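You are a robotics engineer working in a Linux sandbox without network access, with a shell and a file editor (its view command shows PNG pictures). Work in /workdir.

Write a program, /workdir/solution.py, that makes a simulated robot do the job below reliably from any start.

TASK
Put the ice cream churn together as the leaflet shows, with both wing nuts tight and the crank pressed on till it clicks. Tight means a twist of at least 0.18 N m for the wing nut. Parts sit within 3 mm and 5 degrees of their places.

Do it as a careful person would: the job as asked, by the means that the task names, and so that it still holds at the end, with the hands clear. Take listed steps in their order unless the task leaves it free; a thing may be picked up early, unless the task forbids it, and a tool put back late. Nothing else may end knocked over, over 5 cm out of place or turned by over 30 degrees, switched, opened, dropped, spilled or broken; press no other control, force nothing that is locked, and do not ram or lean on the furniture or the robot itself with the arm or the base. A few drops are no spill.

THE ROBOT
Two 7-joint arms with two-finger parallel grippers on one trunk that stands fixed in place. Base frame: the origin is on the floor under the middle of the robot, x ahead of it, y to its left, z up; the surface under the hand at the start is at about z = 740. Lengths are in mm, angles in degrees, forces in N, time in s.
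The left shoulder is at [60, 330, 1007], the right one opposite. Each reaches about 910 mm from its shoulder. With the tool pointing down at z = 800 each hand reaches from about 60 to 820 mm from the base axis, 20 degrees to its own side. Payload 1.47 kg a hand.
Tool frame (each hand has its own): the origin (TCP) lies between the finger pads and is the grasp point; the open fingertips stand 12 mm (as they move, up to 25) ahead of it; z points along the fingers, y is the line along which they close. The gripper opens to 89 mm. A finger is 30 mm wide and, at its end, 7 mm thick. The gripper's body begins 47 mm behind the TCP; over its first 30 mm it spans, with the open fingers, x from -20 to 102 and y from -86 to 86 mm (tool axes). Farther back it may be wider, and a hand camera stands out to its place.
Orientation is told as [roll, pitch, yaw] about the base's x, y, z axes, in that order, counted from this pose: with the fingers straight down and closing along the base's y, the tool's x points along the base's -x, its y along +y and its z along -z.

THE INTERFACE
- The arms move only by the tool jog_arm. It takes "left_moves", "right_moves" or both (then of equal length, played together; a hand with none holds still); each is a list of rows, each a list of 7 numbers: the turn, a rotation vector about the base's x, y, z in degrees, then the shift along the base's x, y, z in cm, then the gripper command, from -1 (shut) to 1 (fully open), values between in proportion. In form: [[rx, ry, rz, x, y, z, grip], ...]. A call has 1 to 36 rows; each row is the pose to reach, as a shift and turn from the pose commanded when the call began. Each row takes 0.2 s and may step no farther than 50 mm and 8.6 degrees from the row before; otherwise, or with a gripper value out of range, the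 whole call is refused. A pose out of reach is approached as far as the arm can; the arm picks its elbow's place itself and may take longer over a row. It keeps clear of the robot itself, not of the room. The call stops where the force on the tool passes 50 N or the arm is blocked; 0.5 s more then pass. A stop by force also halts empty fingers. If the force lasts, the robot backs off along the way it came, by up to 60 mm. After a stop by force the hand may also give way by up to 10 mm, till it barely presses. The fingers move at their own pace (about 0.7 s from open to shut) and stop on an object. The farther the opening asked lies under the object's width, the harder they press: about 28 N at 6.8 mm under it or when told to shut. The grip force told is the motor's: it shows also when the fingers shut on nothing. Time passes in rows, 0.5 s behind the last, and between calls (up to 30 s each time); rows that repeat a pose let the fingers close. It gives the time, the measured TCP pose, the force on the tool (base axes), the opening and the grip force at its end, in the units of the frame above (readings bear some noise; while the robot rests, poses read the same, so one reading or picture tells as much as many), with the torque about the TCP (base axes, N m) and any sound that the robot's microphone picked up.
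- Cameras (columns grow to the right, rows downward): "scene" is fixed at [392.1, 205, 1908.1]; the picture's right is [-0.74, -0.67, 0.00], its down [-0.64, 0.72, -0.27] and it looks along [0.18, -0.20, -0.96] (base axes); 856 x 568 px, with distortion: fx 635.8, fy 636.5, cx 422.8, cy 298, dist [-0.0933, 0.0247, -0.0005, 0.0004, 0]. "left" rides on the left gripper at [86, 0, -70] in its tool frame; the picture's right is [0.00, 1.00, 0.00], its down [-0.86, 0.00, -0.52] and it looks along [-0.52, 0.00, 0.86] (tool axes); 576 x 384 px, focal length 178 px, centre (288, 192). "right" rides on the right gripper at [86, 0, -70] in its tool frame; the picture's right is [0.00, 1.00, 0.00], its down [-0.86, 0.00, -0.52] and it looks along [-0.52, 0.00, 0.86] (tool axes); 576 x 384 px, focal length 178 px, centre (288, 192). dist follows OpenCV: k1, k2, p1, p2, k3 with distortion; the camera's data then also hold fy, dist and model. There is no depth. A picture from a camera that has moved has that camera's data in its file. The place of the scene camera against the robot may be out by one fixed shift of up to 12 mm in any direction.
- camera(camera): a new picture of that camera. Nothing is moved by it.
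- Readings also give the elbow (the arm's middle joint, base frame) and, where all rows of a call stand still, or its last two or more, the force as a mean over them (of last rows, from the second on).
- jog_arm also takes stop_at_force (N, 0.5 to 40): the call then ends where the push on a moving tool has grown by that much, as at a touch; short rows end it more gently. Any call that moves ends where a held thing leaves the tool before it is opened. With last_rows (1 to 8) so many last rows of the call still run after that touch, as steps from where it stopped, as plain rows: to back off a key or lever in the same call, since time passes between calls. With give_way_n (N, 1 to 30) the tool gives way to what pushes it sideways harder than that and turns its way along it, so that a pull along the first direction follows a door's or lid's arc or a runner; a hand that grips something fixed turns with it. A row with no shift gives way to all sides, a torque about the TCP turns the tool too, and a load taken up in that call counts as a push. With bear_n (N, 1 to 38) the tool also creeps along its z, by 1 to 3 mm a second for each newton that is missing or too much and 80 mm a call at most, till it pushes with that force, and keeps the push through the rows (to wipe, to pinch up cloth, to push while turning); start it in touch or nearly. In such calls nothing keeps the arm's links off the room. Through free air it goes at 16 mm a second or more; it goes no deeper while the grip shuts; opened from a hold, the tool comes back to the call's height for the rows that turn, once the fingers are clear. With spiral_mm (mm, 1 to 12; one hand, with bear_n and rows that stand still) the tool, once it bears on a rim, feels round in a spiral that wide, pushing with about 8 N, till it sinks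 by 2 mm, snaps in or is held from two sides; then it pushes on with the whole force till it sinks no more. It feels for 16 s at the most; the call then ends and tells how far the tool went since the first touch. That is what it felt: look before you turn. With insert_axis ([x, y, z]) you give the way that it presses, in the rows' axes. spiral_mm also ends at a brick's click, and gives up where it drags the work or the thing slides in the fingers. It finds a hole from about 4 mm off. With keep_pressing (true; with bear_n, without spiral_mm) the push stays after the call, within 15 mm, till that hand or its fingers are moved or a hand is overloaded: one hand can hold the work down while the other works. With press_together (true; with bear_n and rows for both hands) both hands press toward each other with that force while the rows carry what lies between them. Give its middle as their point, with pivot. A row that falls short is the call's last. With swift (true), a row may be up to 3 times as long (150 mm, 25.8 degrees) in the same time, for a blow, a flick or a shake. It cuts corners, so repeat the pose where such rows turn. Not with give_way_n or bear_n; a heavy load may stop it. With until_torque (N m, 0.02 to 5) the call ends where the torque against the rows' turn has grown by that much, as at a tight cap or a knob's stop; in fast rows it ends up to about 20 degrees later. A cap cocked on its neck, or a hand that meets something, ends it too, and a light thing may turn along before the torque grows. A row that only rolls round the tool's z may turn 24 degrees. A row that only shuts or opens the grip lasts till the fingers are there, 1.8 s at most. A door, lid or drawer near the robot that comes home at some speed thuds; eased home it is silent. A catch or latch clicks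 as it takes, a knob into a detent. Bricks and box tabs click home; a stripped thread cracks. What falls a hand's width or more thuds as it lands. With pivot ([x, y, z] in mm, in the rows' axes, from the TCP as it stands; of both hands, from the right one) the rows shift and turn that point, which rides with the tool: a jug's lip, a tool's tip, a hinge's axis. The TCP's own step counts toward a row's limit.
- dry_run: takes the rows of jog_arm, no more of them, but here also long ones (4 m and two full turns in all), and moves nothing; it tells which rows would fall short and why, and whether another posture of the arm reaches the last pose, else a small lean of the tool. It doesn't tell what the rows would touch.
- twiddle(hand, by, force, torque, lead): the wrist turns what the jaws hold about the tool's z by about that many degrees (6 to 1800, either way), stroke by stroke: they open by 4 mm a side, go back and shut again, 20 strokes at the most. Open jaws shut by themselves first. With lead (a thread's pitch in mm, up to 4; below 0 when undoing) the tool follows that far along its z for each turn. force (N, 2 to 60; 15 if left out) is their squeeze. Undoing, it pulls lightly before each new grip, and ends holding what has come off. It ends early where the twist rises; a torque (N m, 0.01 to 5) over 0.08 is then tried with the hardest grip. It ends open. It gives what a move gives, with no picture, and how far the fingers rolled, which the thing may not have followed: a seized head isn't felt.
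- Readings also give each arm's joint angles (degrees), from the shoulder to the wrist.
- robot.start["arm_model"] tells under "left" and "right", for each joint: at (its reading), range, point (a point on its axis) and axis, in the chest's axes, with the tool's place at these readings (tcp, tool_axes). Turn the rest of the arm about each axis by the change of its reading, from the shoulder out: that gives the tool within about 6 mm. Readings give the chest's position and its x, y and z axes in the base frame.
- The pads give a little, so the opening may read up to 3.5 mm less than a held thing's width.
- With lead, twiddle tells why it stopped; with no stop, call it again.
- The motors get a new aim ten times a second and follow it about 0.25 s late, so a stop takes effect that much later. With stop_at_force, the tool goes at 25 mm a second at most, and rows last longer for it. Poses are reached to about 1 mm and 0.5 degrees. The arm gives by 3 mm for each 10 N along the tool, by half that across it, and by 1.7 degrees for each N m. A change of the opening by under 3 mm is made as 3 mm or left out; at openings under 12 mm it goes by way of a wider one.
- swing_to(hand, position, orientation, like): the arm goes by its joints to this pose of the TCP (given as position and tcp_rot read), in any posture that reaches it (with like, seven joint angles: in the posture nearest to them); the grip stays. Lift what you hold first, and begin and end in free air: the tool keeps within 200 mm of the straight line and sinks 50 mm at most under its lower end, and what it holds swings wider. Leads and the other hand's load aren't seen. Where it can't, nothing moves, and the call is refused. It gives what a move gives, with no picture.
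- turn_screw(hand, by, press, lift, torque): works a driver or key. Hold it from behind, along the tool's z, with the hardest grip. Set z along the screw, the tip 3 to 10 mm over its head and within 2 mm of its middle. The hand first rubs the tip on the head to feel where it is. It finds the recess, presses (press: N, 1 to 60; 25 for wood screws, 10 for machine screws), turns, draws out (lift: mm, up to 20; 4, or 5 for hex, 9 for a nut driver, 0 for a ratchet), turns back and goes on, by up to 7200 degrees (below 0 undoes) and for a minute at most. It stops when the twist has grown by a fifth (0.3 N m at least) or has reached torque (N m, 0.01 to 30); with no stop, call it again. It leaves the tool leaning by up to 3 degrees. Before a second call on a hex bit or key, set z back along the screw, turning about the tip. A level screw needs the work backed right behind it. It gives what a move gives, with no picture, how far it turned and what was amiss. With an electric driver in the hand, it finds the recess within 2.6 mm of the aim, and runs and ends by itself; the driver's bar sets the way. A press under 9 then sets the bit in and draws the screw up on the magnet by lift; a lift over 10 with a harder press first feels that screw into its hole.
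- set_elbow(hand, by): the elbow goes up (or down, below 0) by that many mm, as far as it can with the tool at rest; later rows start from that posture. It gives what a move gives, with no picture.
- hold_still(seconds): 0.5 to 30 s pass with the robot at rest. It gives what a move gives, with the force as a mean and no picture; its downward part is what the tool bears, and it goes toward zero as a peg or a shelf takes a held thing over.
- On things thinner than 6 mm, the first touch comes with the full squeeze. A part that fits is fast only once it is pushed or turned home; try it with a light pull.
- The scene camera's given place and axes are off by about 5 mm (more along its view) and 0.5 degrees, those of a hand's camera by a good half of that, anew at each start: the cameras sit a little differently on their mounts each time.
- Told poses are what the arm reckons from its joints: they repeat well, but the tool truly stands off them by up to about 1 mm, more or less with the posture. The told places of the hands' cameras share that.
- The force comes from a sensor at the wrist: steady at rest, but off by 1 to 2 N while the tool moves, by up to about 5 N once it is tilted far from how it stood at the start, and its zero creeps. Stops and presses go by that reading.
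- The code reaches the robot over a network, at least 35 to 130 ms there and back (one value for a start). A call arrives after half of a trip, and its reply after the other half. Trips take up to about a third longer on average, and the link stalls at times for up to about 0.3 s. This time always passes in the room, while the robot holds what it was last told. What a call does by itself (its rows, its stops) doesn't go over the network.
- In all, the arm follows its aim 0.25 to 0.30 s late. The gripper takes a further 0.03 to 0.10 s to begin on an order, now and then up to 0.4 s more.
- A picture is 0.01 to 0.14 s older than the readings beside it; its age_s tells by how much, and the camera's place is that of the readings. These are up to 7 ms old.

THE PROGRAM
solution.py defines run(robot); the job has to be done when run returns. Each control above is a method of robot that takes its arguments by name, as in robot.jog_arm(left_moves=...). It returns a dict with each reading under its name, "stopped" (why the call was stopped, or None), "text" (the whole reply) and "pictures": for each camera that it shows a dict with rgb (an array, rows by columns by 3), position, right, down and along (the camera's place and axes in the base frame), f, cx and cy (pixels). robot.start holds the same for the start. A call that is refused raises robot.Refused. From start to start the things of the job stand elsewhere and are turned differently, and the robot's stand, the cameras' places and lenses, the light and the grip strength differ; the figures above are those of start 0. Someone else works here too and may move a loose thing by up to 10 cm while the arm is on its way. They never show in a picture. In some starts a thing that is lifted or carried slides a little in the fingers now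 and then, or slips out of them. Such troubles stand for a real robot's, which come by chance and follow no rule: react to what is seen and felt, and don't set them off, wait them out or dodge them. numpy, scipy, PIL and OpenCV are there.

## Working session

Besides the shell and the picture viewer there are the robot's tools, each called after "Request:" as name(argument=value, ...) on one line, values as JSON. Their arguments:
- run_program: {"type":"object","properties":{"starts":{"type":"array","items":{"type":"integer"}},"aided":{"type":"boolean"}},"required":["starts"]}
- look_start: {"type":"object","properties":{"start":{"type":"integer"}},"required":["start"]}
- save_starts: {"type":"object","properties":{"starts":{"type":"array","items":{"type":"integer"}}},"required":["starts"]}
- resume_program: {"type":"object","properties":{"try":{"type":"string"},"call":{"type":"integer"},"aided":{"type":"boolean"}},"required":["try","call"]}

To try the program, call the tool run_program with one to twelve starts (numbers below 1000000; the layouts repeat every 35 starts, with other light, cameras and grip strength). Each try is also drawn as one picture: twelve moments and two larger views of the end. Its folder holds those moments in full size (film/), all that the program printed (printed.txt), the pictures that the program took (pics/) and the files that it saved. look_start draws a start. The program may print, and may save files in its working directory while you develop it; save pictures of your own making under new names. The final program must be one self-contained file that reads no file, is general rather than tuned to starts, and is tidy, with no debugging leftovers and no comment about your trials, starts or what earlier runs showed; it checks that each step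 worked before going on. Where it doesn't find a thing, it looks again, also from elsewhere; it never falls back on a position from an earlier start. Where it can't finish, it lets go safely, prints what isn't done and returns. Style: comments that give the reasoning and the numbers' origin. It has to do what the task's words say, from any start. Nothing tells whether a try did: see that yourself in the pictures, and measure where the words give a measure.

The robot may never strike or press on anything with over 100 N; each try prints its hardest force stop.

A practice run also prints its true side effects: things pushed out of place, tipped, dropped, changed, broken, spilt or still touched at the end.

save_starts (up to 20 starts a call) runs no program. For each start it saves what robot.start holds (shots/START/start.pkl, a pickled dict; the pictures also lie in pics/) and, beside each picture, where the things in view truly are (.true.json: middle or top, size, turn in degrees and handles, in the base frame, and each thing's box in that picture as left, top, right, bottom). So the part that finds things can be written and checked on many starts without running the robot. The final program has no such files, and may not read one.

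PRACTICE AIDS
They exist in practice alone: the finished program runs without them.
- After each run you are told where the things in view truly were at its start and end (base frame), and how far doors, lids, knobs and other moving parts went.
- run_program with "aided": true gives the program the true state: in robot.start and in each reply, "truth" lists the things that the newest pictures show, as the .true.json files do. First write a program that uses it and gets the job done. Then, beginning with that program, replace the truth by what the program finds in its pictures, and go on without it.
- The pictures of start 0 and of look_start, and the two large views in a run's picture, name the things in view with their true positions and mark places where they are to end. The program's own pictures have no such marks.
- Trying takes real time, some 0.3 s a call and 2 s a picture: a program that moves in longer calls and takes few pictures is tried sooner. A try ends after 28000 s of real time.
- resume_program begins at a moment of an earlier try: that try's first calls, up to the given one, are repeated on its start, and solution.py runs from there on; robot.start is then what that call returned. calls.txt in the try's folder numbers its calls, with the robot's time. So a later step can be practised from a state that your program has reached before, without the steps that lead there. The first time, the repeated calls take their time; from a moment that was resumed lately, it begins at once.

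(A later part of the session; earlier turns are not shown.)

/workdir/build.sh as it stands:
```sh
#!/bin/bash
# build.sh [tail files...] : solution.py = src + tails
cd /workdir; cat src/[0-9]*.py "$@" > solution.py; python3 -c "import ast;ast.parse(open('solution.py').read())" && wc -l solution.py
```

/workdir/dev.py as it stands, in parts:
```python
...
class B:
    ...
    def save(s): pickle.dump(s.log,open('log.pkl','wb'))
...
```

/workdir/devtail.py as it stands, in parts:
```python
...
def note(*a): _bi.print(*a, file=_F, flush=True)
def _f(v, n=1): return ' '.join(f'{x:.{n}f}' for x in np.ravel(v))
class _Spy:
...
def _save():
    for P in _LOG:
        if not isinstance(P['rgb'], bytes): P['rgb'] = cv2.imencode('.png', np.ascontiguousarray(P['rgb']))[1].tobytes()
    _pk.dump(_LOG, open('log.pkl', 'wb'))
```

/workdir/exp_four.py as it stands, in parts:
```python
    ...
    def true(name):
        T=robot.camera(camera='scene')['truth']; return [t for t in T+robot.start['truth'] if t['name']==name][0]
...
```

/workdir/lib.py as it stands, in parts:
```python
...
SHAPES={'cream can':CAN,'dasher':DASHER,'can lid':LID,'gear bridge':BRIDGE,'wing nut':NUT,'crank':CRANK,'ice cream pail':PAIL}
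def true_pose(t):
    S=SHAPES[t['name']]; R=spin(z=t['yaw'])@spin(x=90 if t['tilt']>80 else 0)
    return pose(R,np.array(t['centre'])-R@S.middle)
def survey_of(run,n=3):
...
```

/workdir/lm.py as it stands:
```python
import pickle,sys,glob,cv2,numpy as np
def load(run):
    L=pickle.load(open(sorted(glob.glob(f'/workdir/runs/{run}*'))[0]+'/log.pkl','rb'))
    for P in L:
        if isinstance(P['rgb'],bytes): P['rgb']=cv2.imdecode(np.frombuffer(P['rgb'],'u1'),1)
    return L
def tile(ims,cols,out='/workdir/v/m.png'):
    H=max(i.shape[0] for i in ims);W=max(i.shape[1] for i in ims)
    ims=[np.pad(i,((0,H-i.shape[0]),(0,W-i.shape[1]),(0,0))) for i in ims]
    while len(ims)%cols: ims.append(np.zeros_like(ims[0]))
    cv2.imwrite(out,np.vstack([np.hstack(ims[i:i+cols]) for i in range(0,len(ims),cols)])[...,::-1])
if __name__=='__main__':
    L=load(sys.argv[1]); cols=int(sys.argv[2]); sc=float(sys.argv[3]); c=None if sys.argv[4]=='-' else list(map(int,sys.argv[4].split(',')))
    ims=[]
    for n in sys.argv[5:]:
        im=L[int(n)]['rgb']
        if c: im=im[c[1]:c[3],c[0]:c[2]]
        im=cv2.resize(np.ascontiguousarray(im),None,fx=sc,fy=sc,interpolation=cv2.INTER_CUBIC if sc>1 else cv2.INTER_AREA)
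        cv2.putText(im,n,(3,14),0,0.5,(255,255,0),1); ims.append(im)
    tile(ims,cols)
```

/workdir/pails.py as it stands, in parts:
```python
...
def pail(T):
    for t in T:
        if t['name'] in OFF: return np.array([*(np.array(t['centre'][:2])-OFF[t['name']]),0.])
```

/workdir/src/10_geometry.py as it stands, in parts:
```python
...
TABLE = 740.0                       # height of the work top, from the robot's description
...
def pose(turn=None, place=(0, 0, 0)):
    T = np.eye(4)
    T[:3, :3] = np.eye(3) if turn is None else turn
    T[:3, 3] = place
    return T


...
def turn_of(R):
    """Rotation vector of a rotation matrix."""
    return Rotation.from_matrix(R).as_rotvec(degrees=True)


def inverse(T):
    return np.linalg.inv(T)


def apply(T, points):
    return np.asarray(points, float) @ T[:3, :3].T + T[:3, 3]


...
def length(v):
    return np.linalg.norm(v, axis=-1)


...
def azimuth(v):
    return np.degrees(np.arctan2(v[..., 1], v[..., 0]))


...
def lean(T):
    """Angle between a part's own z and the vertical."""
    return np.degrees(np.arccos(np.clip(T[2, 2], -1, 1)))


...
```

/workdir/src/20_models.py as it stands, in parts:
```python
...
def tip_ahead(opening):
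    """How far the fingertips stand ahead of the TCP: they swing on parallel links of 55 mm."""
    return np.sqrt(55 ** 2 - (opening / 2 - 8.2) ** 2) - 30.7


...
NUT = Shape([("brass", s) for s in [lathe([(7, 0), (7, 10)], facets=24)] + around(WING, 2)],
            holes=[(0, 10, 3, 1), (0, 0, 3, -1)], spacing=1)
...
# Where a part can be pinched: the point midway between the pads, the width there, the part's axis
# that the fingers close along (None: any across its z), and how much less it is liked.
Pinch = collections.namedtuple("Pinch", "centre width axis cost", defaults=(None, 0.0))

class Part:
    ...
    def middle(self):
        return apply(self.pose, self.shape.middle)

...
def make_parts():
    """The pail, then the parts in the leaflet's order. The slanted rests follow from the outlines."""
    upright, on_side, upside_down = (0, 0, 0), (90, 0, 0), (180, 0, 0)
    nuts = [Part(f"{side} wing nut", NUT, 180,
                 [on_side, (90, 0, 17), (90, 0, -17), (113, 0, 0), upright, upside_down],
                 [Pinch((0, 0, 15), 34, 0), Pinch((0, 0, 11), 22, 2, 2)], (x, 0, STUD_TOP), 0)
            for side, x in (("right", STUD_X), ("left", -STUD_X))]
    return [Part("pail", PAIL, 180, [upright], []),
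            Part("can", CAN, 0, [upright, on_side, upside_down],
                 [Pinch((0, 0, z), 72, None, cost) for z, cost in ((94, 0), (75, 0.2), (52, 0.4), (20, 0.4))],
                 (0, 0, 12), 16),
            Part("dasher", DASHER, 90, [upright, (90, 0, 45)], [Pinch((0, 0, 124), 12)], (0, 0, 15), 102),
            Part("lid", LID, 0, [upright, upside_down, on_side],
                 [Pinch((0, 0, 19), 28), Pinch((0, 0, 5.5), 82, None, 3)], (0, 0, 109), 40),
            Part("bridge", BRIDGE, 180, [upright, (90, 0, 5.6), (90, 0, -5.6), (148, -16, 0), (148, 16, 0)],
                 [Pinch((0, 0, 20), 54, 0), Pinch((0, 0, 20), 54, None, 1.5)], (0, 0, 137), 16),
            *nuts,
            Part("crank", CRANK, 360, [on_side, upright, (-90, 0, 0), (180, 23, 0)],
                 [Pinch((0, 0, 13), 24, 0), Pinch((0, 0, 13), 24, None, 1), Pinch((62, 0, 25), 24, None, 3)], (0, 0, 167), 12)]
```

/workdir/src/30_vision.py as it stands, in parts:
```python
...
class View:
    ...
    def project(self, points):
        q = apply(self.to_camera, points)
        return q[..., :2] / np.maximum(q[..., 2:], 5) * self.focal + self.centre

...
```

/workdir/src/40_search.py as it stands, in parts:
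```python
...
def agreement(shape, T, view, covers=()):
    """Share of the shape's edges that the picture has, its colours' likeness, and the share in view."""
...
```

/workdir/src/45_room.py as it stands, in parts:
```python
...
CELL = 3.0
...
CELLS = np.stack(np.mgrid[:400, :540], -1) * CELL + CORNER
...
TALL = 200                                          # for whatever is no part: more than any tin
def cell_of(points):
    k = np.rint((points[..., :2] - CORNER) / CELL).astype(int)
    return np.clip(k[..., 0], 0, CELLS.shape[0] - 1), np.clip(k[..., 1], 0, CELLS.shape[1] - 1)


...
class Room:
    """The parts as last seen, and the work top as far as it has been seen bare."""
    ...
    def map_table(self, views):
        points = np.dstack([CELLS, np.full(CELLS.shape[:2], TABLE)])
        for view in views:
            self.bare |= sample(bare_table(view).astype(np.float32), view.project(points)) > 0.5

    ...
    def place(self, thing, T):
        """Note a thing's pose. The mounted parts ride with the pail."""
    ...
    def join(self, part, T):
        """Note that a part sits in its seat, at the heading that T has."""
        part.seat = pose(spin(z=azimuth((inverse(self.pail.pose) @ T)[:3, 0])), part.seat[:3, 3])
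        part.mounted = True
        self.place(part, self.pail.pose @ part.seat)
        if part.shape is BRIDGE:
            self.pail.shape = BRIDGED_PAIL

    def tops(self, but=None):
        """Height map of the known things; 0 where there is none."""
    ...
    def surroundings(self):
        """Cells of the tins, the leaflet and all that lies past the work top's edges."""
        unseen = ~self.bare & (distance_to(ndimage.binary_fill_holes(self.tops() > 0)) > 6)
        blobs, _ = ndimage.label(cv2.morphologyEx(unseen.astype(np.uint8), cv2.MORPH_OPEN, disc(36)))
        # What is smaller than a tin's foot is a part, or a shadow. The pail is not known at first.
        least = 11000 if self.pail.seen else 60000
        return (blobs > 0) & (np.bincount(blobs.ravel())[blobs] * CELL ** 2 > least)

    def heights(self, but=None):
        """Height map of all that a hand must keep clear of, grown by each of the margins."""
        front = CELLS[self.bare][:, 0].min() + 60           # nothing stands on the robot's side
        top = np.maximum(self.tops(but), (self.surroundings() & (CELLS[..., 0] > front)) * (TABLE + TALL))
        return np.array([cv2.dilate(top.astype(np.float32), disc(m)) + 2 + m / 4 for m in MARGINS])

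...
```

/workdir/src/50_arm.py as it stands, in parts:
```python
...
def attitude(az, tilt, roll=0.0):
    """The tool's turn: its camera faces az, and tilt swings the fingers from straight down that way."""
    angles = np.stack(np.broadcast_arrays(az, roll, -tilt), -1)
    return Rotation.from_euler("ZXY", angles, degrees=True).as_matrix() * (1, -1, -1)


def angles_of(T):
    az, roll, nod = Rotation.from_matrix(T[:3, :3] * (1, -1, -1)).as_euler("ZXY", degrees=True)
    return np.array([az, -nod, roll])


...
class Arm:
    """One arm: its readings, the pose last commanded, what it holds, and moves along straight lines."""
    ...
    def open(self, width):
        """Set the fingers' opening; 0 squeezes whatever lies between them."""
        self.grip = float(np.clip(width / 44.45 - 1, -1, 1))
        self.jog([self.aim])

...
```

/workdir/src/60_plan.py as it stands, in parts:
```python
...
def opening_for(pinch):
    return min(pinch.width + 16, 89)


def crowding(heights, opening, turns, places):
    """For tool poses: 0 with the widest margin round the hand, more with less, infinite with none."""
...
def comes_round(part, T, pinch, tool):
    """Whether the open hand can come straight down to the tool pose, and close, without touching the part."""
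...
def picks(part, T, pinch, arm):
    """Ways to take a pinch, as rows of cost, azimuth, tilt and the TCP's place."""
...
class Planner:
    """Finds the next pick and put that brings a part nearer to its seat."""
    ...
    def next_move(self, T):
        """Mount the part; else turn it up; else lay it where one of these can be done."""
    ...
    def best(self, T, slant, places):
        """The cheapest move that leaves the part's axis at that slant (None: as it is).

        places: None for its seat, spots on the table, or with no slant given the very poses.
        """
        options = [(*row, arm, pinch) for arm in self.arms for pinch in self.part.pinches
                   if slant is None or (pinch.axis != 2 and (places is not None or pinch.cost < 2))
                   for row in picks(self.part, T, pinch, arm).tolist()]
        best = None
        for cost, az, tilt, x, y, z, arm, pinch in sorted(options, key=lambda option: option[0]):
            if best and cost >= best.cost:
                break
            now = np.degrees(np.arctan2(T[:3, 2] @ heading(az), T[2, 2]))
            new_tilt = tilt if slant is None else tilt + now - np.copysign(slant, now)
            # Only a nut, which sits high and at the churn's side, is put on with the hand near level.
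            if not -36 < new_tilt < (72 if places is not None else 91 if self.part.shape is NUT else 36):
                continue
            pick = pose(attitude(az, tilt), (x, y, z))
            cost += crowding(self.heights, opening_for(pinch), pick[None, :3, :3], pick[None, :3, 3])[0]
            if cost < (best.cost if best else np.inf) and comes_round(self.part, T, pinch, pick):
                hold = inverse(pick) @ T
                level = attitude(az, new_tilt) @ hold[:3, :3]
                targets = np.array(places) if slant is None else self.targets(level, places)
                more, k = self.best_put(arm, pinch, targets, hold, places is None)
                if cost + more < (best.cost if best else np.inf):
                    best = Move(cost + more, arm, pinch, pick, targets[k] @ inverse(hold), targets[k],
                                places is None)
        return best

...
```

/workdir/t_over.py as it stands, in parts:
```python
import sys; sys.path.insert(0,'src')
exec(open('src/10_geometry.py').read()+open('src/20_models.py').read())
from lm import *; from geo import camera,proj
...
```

```bash
cd /workdir; cat > x_job.py <<'EOF'
_NAMES={'can':'cream can','dasher':'dasher','lid':'can lid','bridge':'gear bridge','right wing nut':'wing nut','left wing nut':'wing nut','crank':'crank','pail':'ice cream pail'}
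_S=[None]
def _p(T): return '(%s) yaw%.0f lean%.1f'%(_f(T[:3,3]),azimuth(T[:3,0]),lean(T))
def _err(part,T):
    c=apply(T,{'crank':(32,0,22),'pail':(0,0,76)}.get(part.name,part.shape.middle)); ts=[t for t in (_S[0].truth or []) if t['name']==_NAMES[part.name]]
    if not ts: return ''
    t=min(ts,key=lambda t:length(c-t['centre'])); return ' err %s t%s y%.0f'%(_f(c-t['centre']),t['tilt'],t['yaw'])
def _wrap(cls,name,before=None,after=None):
    f=getattr(cls,name)
    def g(s,*a,**k):
        t0=_tm.process_time(); b=before(s,*a,**k) if before else None
        if isinstance(b,str): note('>',name,b)
        r=f(s,*a,**k)
        if after: note('>',name,after(s,r,b,*a,**k),'[%.0fs]'%(_tm.process_time()-t0) if _tm.process_time()-t0>2 else '')
        return r
    setattr(cls,name,g)
def _desc(m):
    if not m: return 'NONE'
    a,b=angles_of(m.pick),angles_of(m.put); h=apply(inverse(m.put)@m.target,m.pinch.centre)
    return '%s %s c%.1f az%.0f t%.0f>az%.0f t%.0f px%.0f d%.1f w%d'%(m.arm.side[0],'M' if m.mounts else 'lean%.0f@%.0f,%.0f'%(lean(m.target),*m.target[:2,3]),m.cost,a[0],a[1],b[0],b[1],h[0],tip_ahead(m.pinch.width)-h[2],m.pinch.width)
_marks=[]
_sup=support
def support(*a,**k):
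    r=_sup(*a,**k); _marks.append(r); return r
def _mk():
    m=[x for x in _marks if x is not None]; last=m[-1] if m else -1; _marks.clear(); return 'max%.2f last%.2f'%(max(m,default=-1),last)
_wrap(Planner,'next_move',None,lambda s,r,b,T:s.part.name+' '+_desc(r))
_wrap(Room,'find',None,lambda s,r,b,t,v,**k:f"{t.name} {r} {_mk()} w{k.get('within')} "+(_p(t.pose)+_err(t,t.pose) if r else ''))
_wrap(Room,'confirm',lambda s,t,*a,**k:t.pose,lambda s,r,b,t,*a,**k:f"{t.name} {r} {_mk()} d {_f((t.pose-b)[:3,3])}"+_err(t,t.pose))
_wrap(Room,'misfit',None,lambda s,r,b,p,T:f"{p.name} {r:.2f} local {_p(inverse(s.pail.pose@p.seat)@T)}"+_err(p,T))
_wrap(Room,'find_on_churn',None,lambda s,r,b,p,*a:f"{p.name} {r} mounted {p.mounted}")
_wrap(Job,'check_hold',lambda s,a:a.hold,lambda s,r,b,a:f"{a.part.name} pinch moved {_f(apply(a.hold@inverse(b),(0,0,12))-(0,0,12))} turn {_f(turn_of((a.hold@inverse(b))[:3,:3]))} agree {agreement(a.part.shape,r.tool@a.hold,r)[0]:.2f}"+_err(a.part,r.tool@a.hold))
for _n in ('advance','tighten','look_for'): _wrap(Job,_n,lambda s,p:f'===== {p.name} #{_S[0].n}')
_wrap(Job,'hands_clear',lambda s:'')
def print(*a): note('>!!',*a); _bi.print(*a)
_run=run
def run(robot):
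    _S[0]=_Spy(robot)
    try: _run(_S[0])
    except Exception:
        import traceback; note('>!!',traceback.format_exc()); raise
    finally: _save()
EOF
./build.sh devtail.py x_job.py
cat > t8.py <<'EOF'
from lib import *
import time,pickle,sys
from multiprocessing import Pool
class R: start=pickle.load(open('shots/0/start.pkl','rb'))
def desc(m):
    if not m: return 'NONE'
    a,b=angles_of(m.pick),angles_of(m.put); h=apply(inverse(m.put)@m.target,m.pinch.centre)
    return '%s %s c%.1f az%.0f t%.0f>az%.0f t%.0f px%.0f d%.1f w%d%s'%(m.arm.side[0],'M' if m.mounts else 'lean%.0f@%.0f,%.0f'%(lean(m.target),*m.target[:2,3]),m.cost,a[0],a[1],b[0],b[1],h[0],tip_ahead(m.pinch.width)-h[2],m.pinch.width,'')
def setup(s):
    L,V,T=survey_of(f'020_start{s}'); room=Room(); room.map_table(V[:6]); used=[]
    T.sort(key=lambda t:t['centre'][1])
    for p in room.things:
        for t in T:
            if SHAPES.get(t['name']) is p.shape and t not in used and p.pose is None: room.place(p,true_pose(t)); used.append(t)
    return room,[Arm(R,s) for s in('left','right')]
def one(s):
    cv2.setNumThreads(1)
    room,arms=setup(s); out=[]
    if not room.pail.seen: return 'no pail'
    for p in room.parts:
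        if p.pose is None: continue
        for k in range(4):
            t0=time.time(); m=Planner(room,arms,p).next_move(p.pose); out.append(f'{p.name[:6]} {p.middle[:2].round()} {time.time()-t0:.0f}s {desc(m)}')
            if not m: break
            p.pose=m.target
            if m.mounts: break
        room.join(p,room.pail.pose@p.seat)
    return f'{s}: '+'\n    '.join(out)
if __name__=='__main__':
    for r in Pool(2).imap(one,[int(a) for a in sys.argv[1:]]): print(r)
EOF
OMP_NUM_THREADS=1 python3 t8.py 41 43 45 46
```

```text
1629 solution.py
41: can [590. 273.] 1s l M c1.3 az-36 t5>az-39 t5 px3 d13.0 w72
    dasher [666. 421.] 0s l M c0.8 az-6 t5>az-21 t5 px-0 d13.0 w12
    lid [354. 297.] 2s r M c2.4 az65 t10>az37 t10 px0 d4.0 w28
    bridge [ 522. -246.] 0s l M c1.6 az-33 t15>az-0 t15 px0 d7.0 w54
    right  [ 749. -111.] 0s r M c6.8 az-80 t-15>az90 t75 px7 d4.5 w34
    left w [395.  29.] 0s r M c2.0 az57 t-0>az0 t90 px0 d6.4 w34
    crank [ 752. -195.] 1s r lean90@497,-133 c6.6 az38 t10>az-0 t10 px-0 d9.0 w24
    crank [ 519. -102.] 1s r lean0@490,-25 c8.5 az-0 t-25>az100 t65 px3 d7.1 w24
    crank [459. -30.] 0s l M c1.9 az-80 t5>az0 t5 px-3 d7.0 w24
43: can [506. 183.] 1s r M c1.1 az49 t5>az36 t5 px-0 d13.0 w72
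    dasher [608.  34.] 0s r M c0.8 az34 t5>az30 t5 px-0 d13.0 w12
    lid [487.   2.] 3s r M c2.3 az38 t5>az11 t5 px0 d4.0 w28
    bridge [ 750. -405.] 0s r M c1.5 az6 t15>az0 t15 px-0 d7.0 w54
    right  [ 521. -222.] 0s l lean90@529,0 c3.2 az-42 t35>az-0 t35 px-10 d4.5 w34
    right  [540.   0.] 0s r M c1.9 az-0 t-0>az15 t90 px-0 d6.4 w34
    left w [460. -78.] 0s l M c2.6 az-134 t-0>az-30 t90 px0 d6.4 w34
    crank [ 421. -175.] 1s r lean0@563,-9 c6.4 az28 t-25>az68 t65 px3 d7.1 w24
    crank [534.   3.] 3s l M c4.0 az-112 t35>az0 t35 px-7 d4.0 w24
45: can [440. 123.] 1s l M c1.1 az-29 t5>az-36 t5 px-0 d13.0 w72
    dasher [552. 420.] 0s l M c0.8 az10 t5>az-27 t5 px-0 d13.0 w12
    lid [712. 280.] 1s l M c2.5 az26 t5>az-15 t5 px3 d4.0 w28
    bridge [ 631. -195.] 0s r M c1.7 az-7 t15>az0 t15 px-0 d7.0 w54
    right  [723. -80.] 0s r M c5.7 az-102 t-15>az30 t75 px-0 d2.7 w34
    left w [457.  -8.] 0s r M c3.4 az157 t-0>az-0 t90 px-0 d6.4 w34
    crank [332. -75.] 1s l lean0@498,-125 c7.4 az-142 t-25>az-42 t65 px3 d7.1 w24
    crank [ 519. -102.] 5s r M c3.9 az138 t5>az0 t5 px-0 d7.0 w24
46: can [380.  23.] 1s r M c1.1 az48 t5>az45 t5 px0 d13.0 w72
    dasher [752. 106.] 0s l M c1.3 az-3 t20>az-60 t20 px0 d10.0 w12
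    lid [610. 188.] 2s l M c2.4 az-14 t10>az-36 t10 px-0 d4.0 w28
    bridge [ 690. -399.] 0s r M c1.2 az18 t-0>az0 t-0 px0 d10.0 w54
    right  [ 543. -277.] 0s r M c1.8 az15 t-0>az15 t90 px-0 d6.4 w34
    left w [ 410. -155.] 0s l M c3.1 az-168 t-0>az-75 t90 px-3 d6.4 w34
    crank [ 738. -128.] 16s NONE
```

```bash
cd /workdir; python3 - <<'EOF'
def sub(f,a,b):
    s=open(f).read(); assert a in s,(f,a); open(f,'w').write(s.replace(a,b))
m='src/20_models.py'
sub(m,'''# that the fingers close along (None: any across its z), and how much less it is liked.
Pinch = collections.namedtuple("Pinch", "centre width axis cost", defaults=(None, 0.0))''','''# that the fingers close along (None: any across its z), how much less it is liked, and whether the
# part can be mounted by it.
Pinch = collections.namedtuple("Pinch", "centre width axis cost mounts", defaults=(None, 0.0, True))''')
sub(m,"Pinch((0, 0, 11), 22, 2, 2)","Pinch((0, 0, 11), 22, 2, 2, False)")
sub(m,"[Pinch((0, 0, 19), 28), Pinch((0, 0, 5.5), 82, None, 3)]","[Pinch((0, 0, 21), 28), Pinch((0, 0, 5.5), 82, None, 3, False)]")
sub(m,"Pinch((62, 0, 25), 24, None, 3)]","Pinch((62, 0, 25), 24, None, 1, False)]")
sub('src/60_plan.py',"pinch.cost < 2","pinch.mounts")
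EOF
cat > t9.py <<'EOF'
from t8 import *
room,arms=setup(46)
for p in room.parts[:-1]: room.join(p,room.pail.pose@p.seat)
p=room.parts[-1]; print(room.pail.pose[:3,3],p.pose)
P=Planner(room,arms,p)
for arm in arms:
  for pinch in p.pinches:
    o=picks(p,p.pose,pinch,arm); c=[crowding(P.heights,opening_for(pinch),attitude(r[1],r[2])[None],r[None,3:])[0] for r in o]
    ok=[r for r,k in zip(o,c) if np.isfinite(k)]; ok2=[r for r in ok if comes_round(p,p.pose,pinch,pose(attitude(r[1],r[2]),r[3:]))]
    print(arm.side,pinch,len(o),len(ok),len(ok2),sorted({(round(r[1]),r[2]) for r in ok2})[:20])
h=P.heights[0]; im=cv2.applyColorMap(np.clip((h-700),0,255).astype('u1'),cv2.COLORMAP_JET)
for q in apply(p.pose,p.shape.skin): im[cell_of(q)]=255
cv2.imwrite('v/m.png',cv2.resize(im[::-1,::-1],None,fx=1.5,fy=1.5))
EOF
OMP_NUM_THREADS=1 python3 t9.py
```

```text
[ 605.   -100.    740.35] [[  -0.29    0.     -0.96  767.77]
 [  -0.96   -0.      0.29 -104.68]
 [   0.      1.      0.    752.  ]
 [   0.      0.      0.      1.  ]]
left Pinch(centre=(0, 0, 13), width=24, axis=0, cost=0.0, mounts=True) 78 0 0 []
left Pinch(centre=(0, 0, 13), width=24, axis=None, cost=1, mounts=True) 78 0 0 []
left Pinch(centre=(62, 0, 25), width=24, axis=None, cost=1, mounts=False) 70 0 0 []
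right Pinch(centre=(0, 0, 13), width=24, axis=0, cost=0.0, mounts=True) 217 0 0 []
right Pinch(centre=(0, 0, 13), width=24, axis=None, cost=1, mounts=True) 217 0 0 []
right Pinch(centre=(62, 0, 25), width=24, axis=None, cost=1, mounts=False) 263 0 0 []
```

View /workdir/v/m.png

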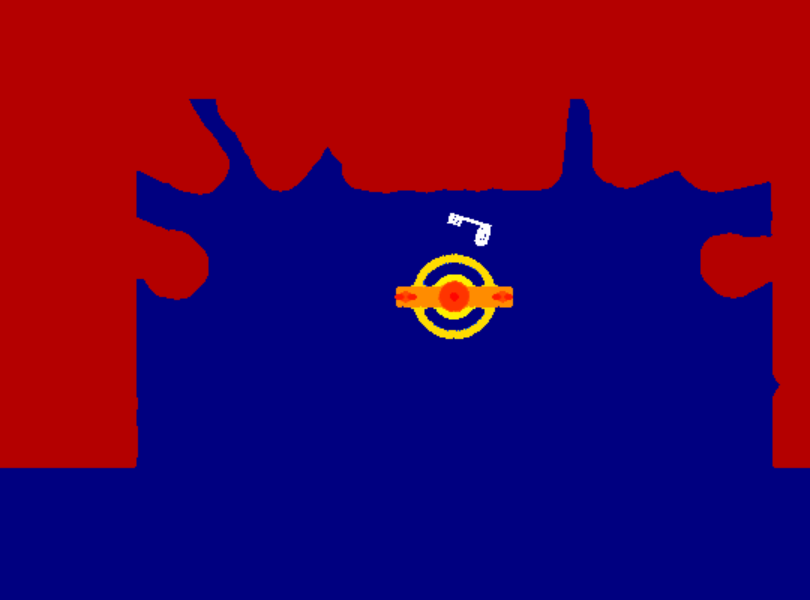

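```bash
cd /workdir; python3 - <<'EOF'
import json,glob
for s in (0,1,2,3,5,7,9,11):
    for f in glob.glob(f'shots/{s}/**/*scene.true.json',recursive=True):
        T=json.load(open(f)); T=T if isinstance(T,list) else T.get('things',T)
        print(s,[ (t['name'],t.get('centre'),t.get('size'),t.get('yaw'),t.get('tilt')) for t in T if 'leaf' in t['name'] or 'pail' in t['name'] or 'card' in t['name']])
        if s==0: print({t['name'] for t in T})
EOF
cat > t9.py <<'EOF'
from t8 import *
L,V,T=survey_of('020_start46')
ims=[]
for k in (2,5):
    v=V[k]; im=(255*(v.rgb/255.)**.7).astype('u1').copy()
    for ang,col in ((25,(255,0,0)),(30,(0,255,0)),(35,(0,0,255))):
      for y in (-88-210,-88+210):
        for h in range(0,200,8):
            u=v.project(np.array([907+(h-133)*np.tan(np.radians(ang)),y,740+h])); cv2.circle(im,tuple(int(a) for a in u),1,col,-1)
    ims.append(im)
tile(ims,2)
EOF
python3 t9.py
```

```text
0 [('ice cream pail', [655.0, 0.0, 816.0], [224.0, 164.0, 152.0], -90.0, 0)]
{'ice cream pail', 'cream can', 'sprinkle crock', 'gear bridge', 'wing nut', 'wafer tin', 'cone tin', 'dasher', 'can lid', 'crank', 'toffee tin'}
1 [('ice cream pail', [655.0, -100.0, 816.0], [224.0, 164.0, 152.0], -90.0, 0)]
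2 [('ice cream pail', [605.0, -100.0, 816.0], [224.0, 164.0, 152.0], -90.0, 0)]
3 []
5 [('ice cream pail', [605.0, 0.0, 816.0], [224.0, 164.0, 152.0], -90.0, 0)]
7 [('ice cream pail', [655.0, -100.0, 816.0], [224.0, 164.0, 152.0], -90.0, 0)]
9 [('ice cream pail', [705.0, -50.0, 816.0], [224.0, 164.0, 152.0], -90.0, 0)]
11 [('ice cream pail', [605.0, -100.0, 816.0], [224.0, 164.0, 152.0], -90.0, 0)]
```

View /workdir/v/m.png

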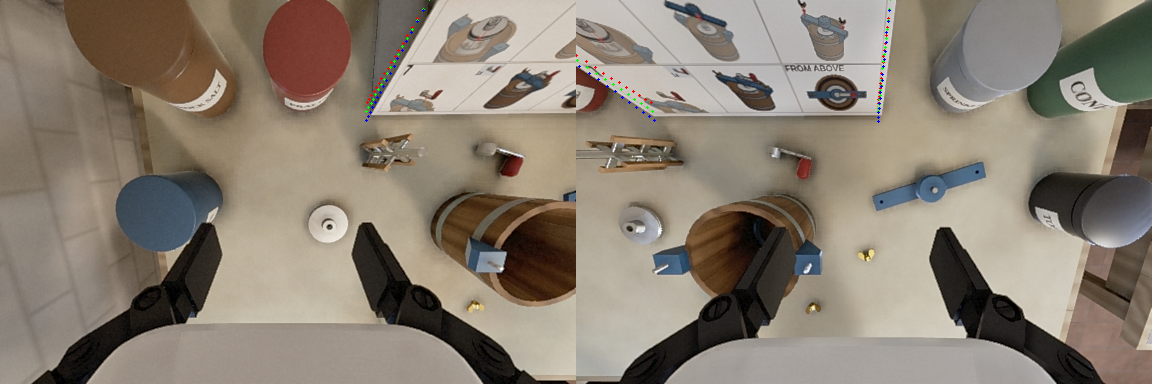

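```bash
cd /workdir; python3 - <<'EOF'
def sub(f,a,b):
    s=open(f).read(); assert a in s,(f,a); open(f,'w').write(s.replace(a,b))
r='src/45_room.py'
sub(r,'''        front = CELLS[self.bare][:, 0].min() + 60           # nothing stands on the robot's side
        top = np.maximum(self.tops(but), (self.surroundings() & (CELLS[..., 0] > front)) * (TABLE + TALL))
''','''        x = CELLS[..., 0]
        beyond = self.surroundings() & (x > x[self.bare].min() + 60)    # nothing stands on the robot's side
        # The leaflet is the one thing with a long straight foot. It leans back by 30 degrees.
        foot = beyond.argmax(0) * CELL
        straight = (foot > 600) & (ndimage.morphological_gradient(foot, 50) < 14)
        leaflet = ndimage.binary_dilation(straight, iterations=20)
        tall = np.where(leaflet, np.minimum((x - foot + 10) / np.tan(np.radians(30)), 280), TALL)
        top = np.maximum(self.tops(but), beyond * (TABLE + tall))
''')
sub('src/20_models.py',"Pinch((62, 0, 25), 24, None, 1, False)]","Pinch((62, 0, 25), 24, None, 1, False),\n                  Pinch((31, 0, 2), 4, 2, 2, False)]")
EOF
cat > t10.py <<'EOF'
# planner on all layouts, synthetic surroundings
from t8 import *
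import json,glob,os
def truth(s):
    T=[]
    for f in glob.glob(f'shots/{s}/**/*.true.json',recursive=True):
        U=json.load(open(f)); U=U if isinstance(U,list) else U.get('things',U)
        for t in U:
            if not any(t['name']==u['name'] and length(np.subtract(t['centre'],u['centre']))<10 for u in T): T.append(t)
    return T
if not os.path.exists('v/bare.npy'):
    room,_=setup(46); np.save('v/bare.npy',~room.surroundings())
BARE=np.load('v/bare.npy')
def synth(s):
    T=truth(s); room=Room(); used=[]; T.sort(key=lambda t:t['centre'][1])
    tin={'wafer tin':(60,560),'toffee tin':(60,-560),'sprinkle crock':(280,-345),'cone tin':(270,-520)}
    if not any(t['name']=='ice cream pail' for t in T):
        for t in T:
            if t['name'] in tin: T.append(dict(name='ice cream pail',centre=[*np.subtract(t['centre'][:2],tin[t['name']]),816],yaw=-90,tilt=0)); break
    for p in room.things:
        for t in T:
            if SHAPES.get(t['name']) is p.shape and t not in used and p.pose is None: room.place(p,true_pose(t)); used.append(t)
    d=np.rint((room.pail.pose[:2,3]-(605,-100))/CELL).astype(int); room.bare=np.roll(BARE,d,(0,1))
    return room,[Arm(R,s) for s in('left','right')]
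def one(s):
    cv2.setNumThreads(1)
    room,arms=synth(s); out=[]; tot=time.time()
    for p in room.parts:
        if p.pose is None: out.append('?'+p.name[:5]); continue
        seq=[]
        for k in range(4):
            m=Planner(room,arms,p).next_move(p.pose); seq.append(m)
            if not m: break
            p.pose=m.target
            if m.mounts: break
        if None in seq or max(m.cost for m in seq)>LIM or len(seq)>(2 if p.name=='crank' else 1): out.append(f'{p.name[:5]}: '+' ; '.join(map(desc,seq)))
        room.join(p,room.pail.pose@p.seat)
    return f'{s} {room.pail.pose[:2,3].round()} {time.time()-tot:.0f}s '+'\n      '.join(out)
LIM=6
if __name__=='__main__':
    for r in Pool(2).imap(one,[int(a) for a in sys.argv[1:]] or range(35)): print(r)
EOF
OMP_NUM_THREADS=1 python3 t10.py
```

```text
Still running in the background as job /tmp/bash_jobs.1000/1c6661c47f19 (pid 4873).
```

```bash
cat /tmp/bash_jobs.1000/1c6661c47f19/rc 2>/dev/null; cat /tmp/bash_jobs.1000/1c6661c47f19/stdout | cut -c1-260; tail -5 /tmp/bash_jobs.1000/1c6661c47f19/stderr; ps aux | grep t10 | head
```

```text
agent     5093  0.0  0.0   4320  2660 ?        S    15:16   0:00 grep t10
```

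```bash
kill -- -$(cat /tmp/bash_jobs.1000/1c6661c47f19/pid); cd /workdir; ls v/bare.npy; ./build.sh devtail.py x_job.py; OMP_NUM_THREADS=1 timeout 500 python3 -u t10.py | cut -c1-240
```

```text
v/bare.npy
1637 solution.py
0 [655.   0.] 6s left : r lean90@484,-28 c4.4 az-5 t30>az-45 t30 px-10 d4.6 w34 ; l M c2.1 az-45 t-0>az-15 t90 px-0 d6.4 w34
      crank: r lean90@470,-133 c4.5 az16 t25>az-45 t25 px-10 d7.0 w24 ; r lean0@531,112 c5.9 az-45 t-25>az75 t65 px3 d7.1 w24 ; l M c2.8 az-105 t5>az0 t5 px3 d7.0 w24
1 [ 655. -100.] 6s 
2 [ 605. -100.] 3s left : l lean90@511,69 c4.2 az-49 t35>az-0 t35 px-10 d4.5 w34 ; l M c1.9 az-0 t-0>az-75 t90 px-3 d6.4 w34multiprocessing.pool.RemoteTraceback: 
"""
Traceback (most recent call last):
  File "/workdir/t10.py", line 27, in one
    room,arms=synth(s); out=[]; tot=time.time()
              ~~~~~^^^
  File "/workdir/t10.py", line 23, in synth
    d=np.rint((room.pail.pose[:2,3]-(605,-100))/CELL).astype(int); room.bare=np.roll(BARE,d,(0,1))
               ~~~~~~~~~~~~~~^^^^^^
TypeError: 'NoneType' object is not subscriptable
"""

The above exception was the direct cause of the following exception:

Traceback (most recent call last):
  File "/workdir/t10.py", line 41, in <module>
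    for r in Pool(2).imap(one,[int(a) for a in sys.argv[1:]] or range(35)): print(r)
             ~~~~~~~~~~~~^^^^^^^^^^^^^^^^^^^^^^^^^^^^^^^^^^^^^^^^^^^^^^^^^
TypeError: 'NoneType' object is not subscriptable
```

```bash
cd /workdir; python3 - <<'EOF'
s=open('t10.py').read()
s=s.replace("    for p in room.things:\n        for t in T:\n            if SHAPES","""    if not any(t['name']=='ice cream pail' for t in T):
        t=min([t for t in T if t['name'] not in SHAPES and t['centre'][1]>400],key=lambda t:t['centre'][0],default=None)
        u=min([t for t in T if t['name'] not in SHAPES and t['centre'][1]<-400],key=lambda t:t['centre'][0],default=None)
        c=np.subtract(t['centre'][:2],(60,560)) if t and t['centre'][0]<800 else np.subtract(u['centre'][:2],(60,-560)) if u and u['centre'][0]<800 else None
        if c is None: return None,None
        T.append(dict(name='ice cream pail',centre=[*c,816],yaw=-90,tilt=0))
    for p in room.things:
        for t in T:
            if SHAPES""")
s=s.replace("out=[]; tot=time.time()\n","out=[]; tot=time.time()\n    if room is None: return f'{s} no pail'\n")
s=s.replace("len(seq)>(2 if p.name=='crank' else 1)","len(seq)>(3 if p.name=='crank' else 2 if p.shape is NUT else 1)")
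s=s.replace("LIM=6","LIM=7.5")
open('t10.py','w').write(s)
EOF
OMP_NUM_THREADS=1 timeout 500 python3 -u t10.py 2>&1 | cut -c1-240
```

```text
0 [655.   0.] 5s 
1 [ 655. -100.] 6s 
2 [ 605. -100.] 3s 
3 no pail
4 [655. -50.] 3s 
5 [605.   0.] 3s 
6 [605. 100.] 4s 
7 [ 655. -100.] 15s crank: NONE
8 [ 655. -150.] 5s 
9 [705. -50.] 7s 
10 [605. 100.] 6s 
11 [ 605. -100.] 5s crank: r lean90@497,71 c9.3 az-17 t-5>az180 t-5 px-3 d9.9 w24 ; l lean0@428,35 c4.5 az0 t-25>az-100 t65 px3 d7.1 w24 ; r M c1.8 az80 t5>az0 t5 px0 d7.0 w24
12 [705.   0.] 6s 
13 [655.   0.] 4s 
14 [605.  50.] 3s 
15 [655.  50.] 17s crank: NONE
16 [655. 100.] 3s 
17 [655.   0.] 5s 
18 [655.   0.] 4s 
19 [655. -50.] 5s 
20 [655.  50.] 18s crank: NONE
21 [605. -50.] 2s 
22 [605. -50.] 3s 
23 [ 655. -100.] 4s 
24 [605.  50.] 4s right: NONE
25 [605. 100.] 4s 
26 no pail
27 no pail
28 [605.  50.] 4s 
29 [ 605. -100.] 4s 
30 [655. -50.] 5s 
31 [605. 100.] 3s 
32 [605.  50.] 5s 
33 [ 605. -100.] 4s 
34 no pail
```

Request:
run_program(starts=[2,4,41], aided=true)

```text
start 2: the program crashed; ended at 158 s after 73 calls; force stops 0; side effects: none; picture: runs/021_start2/film.png
truly, at the start (base frame, mm): cream can middle [559.0, 86.0, 792.0], turned 49.0 degrees; dasher middle [380.0, 177.0, 809.0], turned 44.0 degrees; can lid middle [633.0, 253.0, 752.0], turned 144.0 degrees; gear bridge middle [605.0, -358.0, 761.0], turned -121.0 degrees; wing nut middle [435.0, -72.0, 747.0], turned -66.0 degrees; wing nut middle [764.0, -28.0, 747.0], turned 41.0 degrees; crank middle [757.0, -362.0, 752.0], turned -91.0 degrees; ice cream pail middle [605.0, -100.0, 816.0], turned -90.0 degrees; toffee tin middle [665.0, -660.0, 790.0], turned -118.0 degrees
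truly, at the end (base frame, mm): cream can middle [605.0, -100.0, 804.0], turned 16.0 degrees; dasher middle [605.0, -100.0, 825.0], turned 1.0 degrees; can lid middle [633.0, 253.0, 752.0], turned 144.0 degrees; gear bridge middle [605.0, -358.0, 761.0], turned -121.0 degrees; wing nut middle [435.0, -72.0, 747.0], turned -66.0 degrees; wing nut middle [764.0, -28.0, 747.0], turned 41.0 degrees; crank middle [757.0, -362.0, 752.0], turned -91.0 degrees; wafer tin middle [665.0, 460.0, 800.0], turned -62.0 degrees
Traceback (most recent call last):
  File "solution.py", line 1531, in persist
    step(part)
    ~~~~^^^^^^
  File "solution.py", line 1608, in g
    r=f(s,*a,**k)
  File "solution.py", line 1460, in advance
    self.take(part, move)
    ~~~~~~~~~^^^^^^^^^^^^
  File "solution.py", line 1370, in take
    raise Setback("it has been moved")
<run_path>.Setback: it has been moved

During handling of the above exception, another exception occurred:

Traceback (most recent call last):
  File "solution.py", line 1634, in run
    try: _run(_S[0])
         ~~~~^^^^^^^
  File "solution.py", line 1557, in run
    job.assemble()
    ~~~~~~~~~~~~^^
  File "solution.py", line 1548, in assemble
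    if not self.persist(part, lambda: part.mounted, self.advance, 14):
           ~~~~~~~~~~~~^^^^^^^^^^^^^^^^^^^^^^^^^^^^^^^^^^^^^^^^^^^^^^
  File "solution.py", line 1532, in persist
    except (Setback, self.robot.Refused) as trouble:
TypeError: catching classes that do not inherit from BaseException is not allowed

start 4: the program ran to its end; ended at 785 s after 380 calls; force stops 0; side effects: none; picture: runs/021_start4/film.png
truly, at the start (base frame, mm): cream can middle [711.0, 125.0, 792.0], turned -100.0 degrees; dasher middle [706.0, 283.0, 809.0], turned 108.0 degrees; can lid middle [492.0, 208.0, 752.0], turned 128.0 degrees; gear bridge middle [652.0, -324.0, 761.0], turned -64.0 degrees; wing nut middle [410.0, -114.0, 747.0], turned 122.0 degrees; wing nut middle [760.0, -295.0, 747.0], turned 94.0 degrees; crank middle [491.0, -359.0, 752.0], turned -132.0 degrees; wafer tin middle [715.0, 510.0, 800.0], turned -62.0 degrees
truly, at the end (base frame, mm): cream can middle [656.0, -50.0, 804.0], turned 170.0 degrees; can lid middle [656.0, -50.0, 861.0], turned 93.0 degrees; gear bridge middle [655.0, -50.0, 898.0], turned -90.0 degrees; wing nut middle [654.0, 47.0, 896.0], turned 85.0 degrees; wing nut middle [656.0, -147.0, 896.0], turned 85.0 degrees; crank middle [656.0, -81.0, 929.0], turned -90.0 degrees
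The churn is put together.

start 41: the program crashed; ended at 130 s after 66 calls; force stops 0; side effects: none; picture: runs/021_start41/film.png
truly, at the start (base frame, mm): cream can middle [590.0, 273.0, 792.0], turned -12.0 degrees; dasher middle [666.0, 421.0, 809.0], turned 15.0 degrees; can lid middle [354.0, 297.0, 752.0], turned 178.0 degrees; gear bridge middle [522.0, -246.0, 761.0], turned 57.0 degrees; wing nut middle [749.0, -111.0, 747.0], turned 10.0 degrees; wing nut middle [395.0, 29.0, 747.0], turned 147.0 degrees; crank middle [752.0, -195.0, 752.0], turned 128.0 degrees; ice cream pail middle [605.0, 100.0, 816.0], turned -90.0 degrees; toffee tin middle [665.0, -460.0, 790.0], turned -118.0 degrees
truly, at the end (base frame, mm): cream can middle [605.0, 100.0, 804.0], turned -41.0 degrees; dasher middle [605.0, 100.0, 825.0], turned 0.0 degrees; can lid middle [354.0, 297.0, 752.0], turned 178.0 degrees; gear bridge middle [522.0, -246.0, 761.0], turned 57.0 degrees; wing nut middle [749.0, -111.0, 747.0], turned 10.0 degrees; wing nut middle [395.0, 29.0, 747.0], turned 147.0 degrees; crank middle [752.0, -195.0, 752.0], turned 128.0 degrees; toffee tin middle [665.0, -460.0, 790.0], turned -118.0 degrees
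Traceback (most recent call last):
  File "solution.py", line 1531, in persist
    step(part)
    ~~~~^^^^^^
  File "solution.py", line 1608, in g
    r=f(s,*a,**k)
  File "solution.py", line 1460, in advance
    self.take(part, move)
    ~~~~~~~~~^^^^^^^^^^^^
  File "solution.py", line 1370, in take
    raise Setback("it has been moved")
<run_path>.Setback: it has been moved

During handling of the above exception, another exception occurred:

Traceback (most recent call last):
  File "solution.py", line 1634, in run
    try: _run(_S[0])
         ~~~~^^^^^^^
  File "solution.py", line 1557, in run
    job.assemble()
    ~~~~~~~~~~~~^^
  File "solution.py", line 1548, in assemble
    if not self.persist(part, lambda: part.mounted, self.advance, 14):
           ~~~~~~~~~~~~^^^^^^^^^^^^^^^^^^^^^^^^^^^^^^^^^^^^^^^^^^^^^^
  File "solution.py", line 1532, in persist
    except (Setback, self.robot.Refused) as trouble:
TypeError: catching classes that do not inherit from BaseException is not allowed
```

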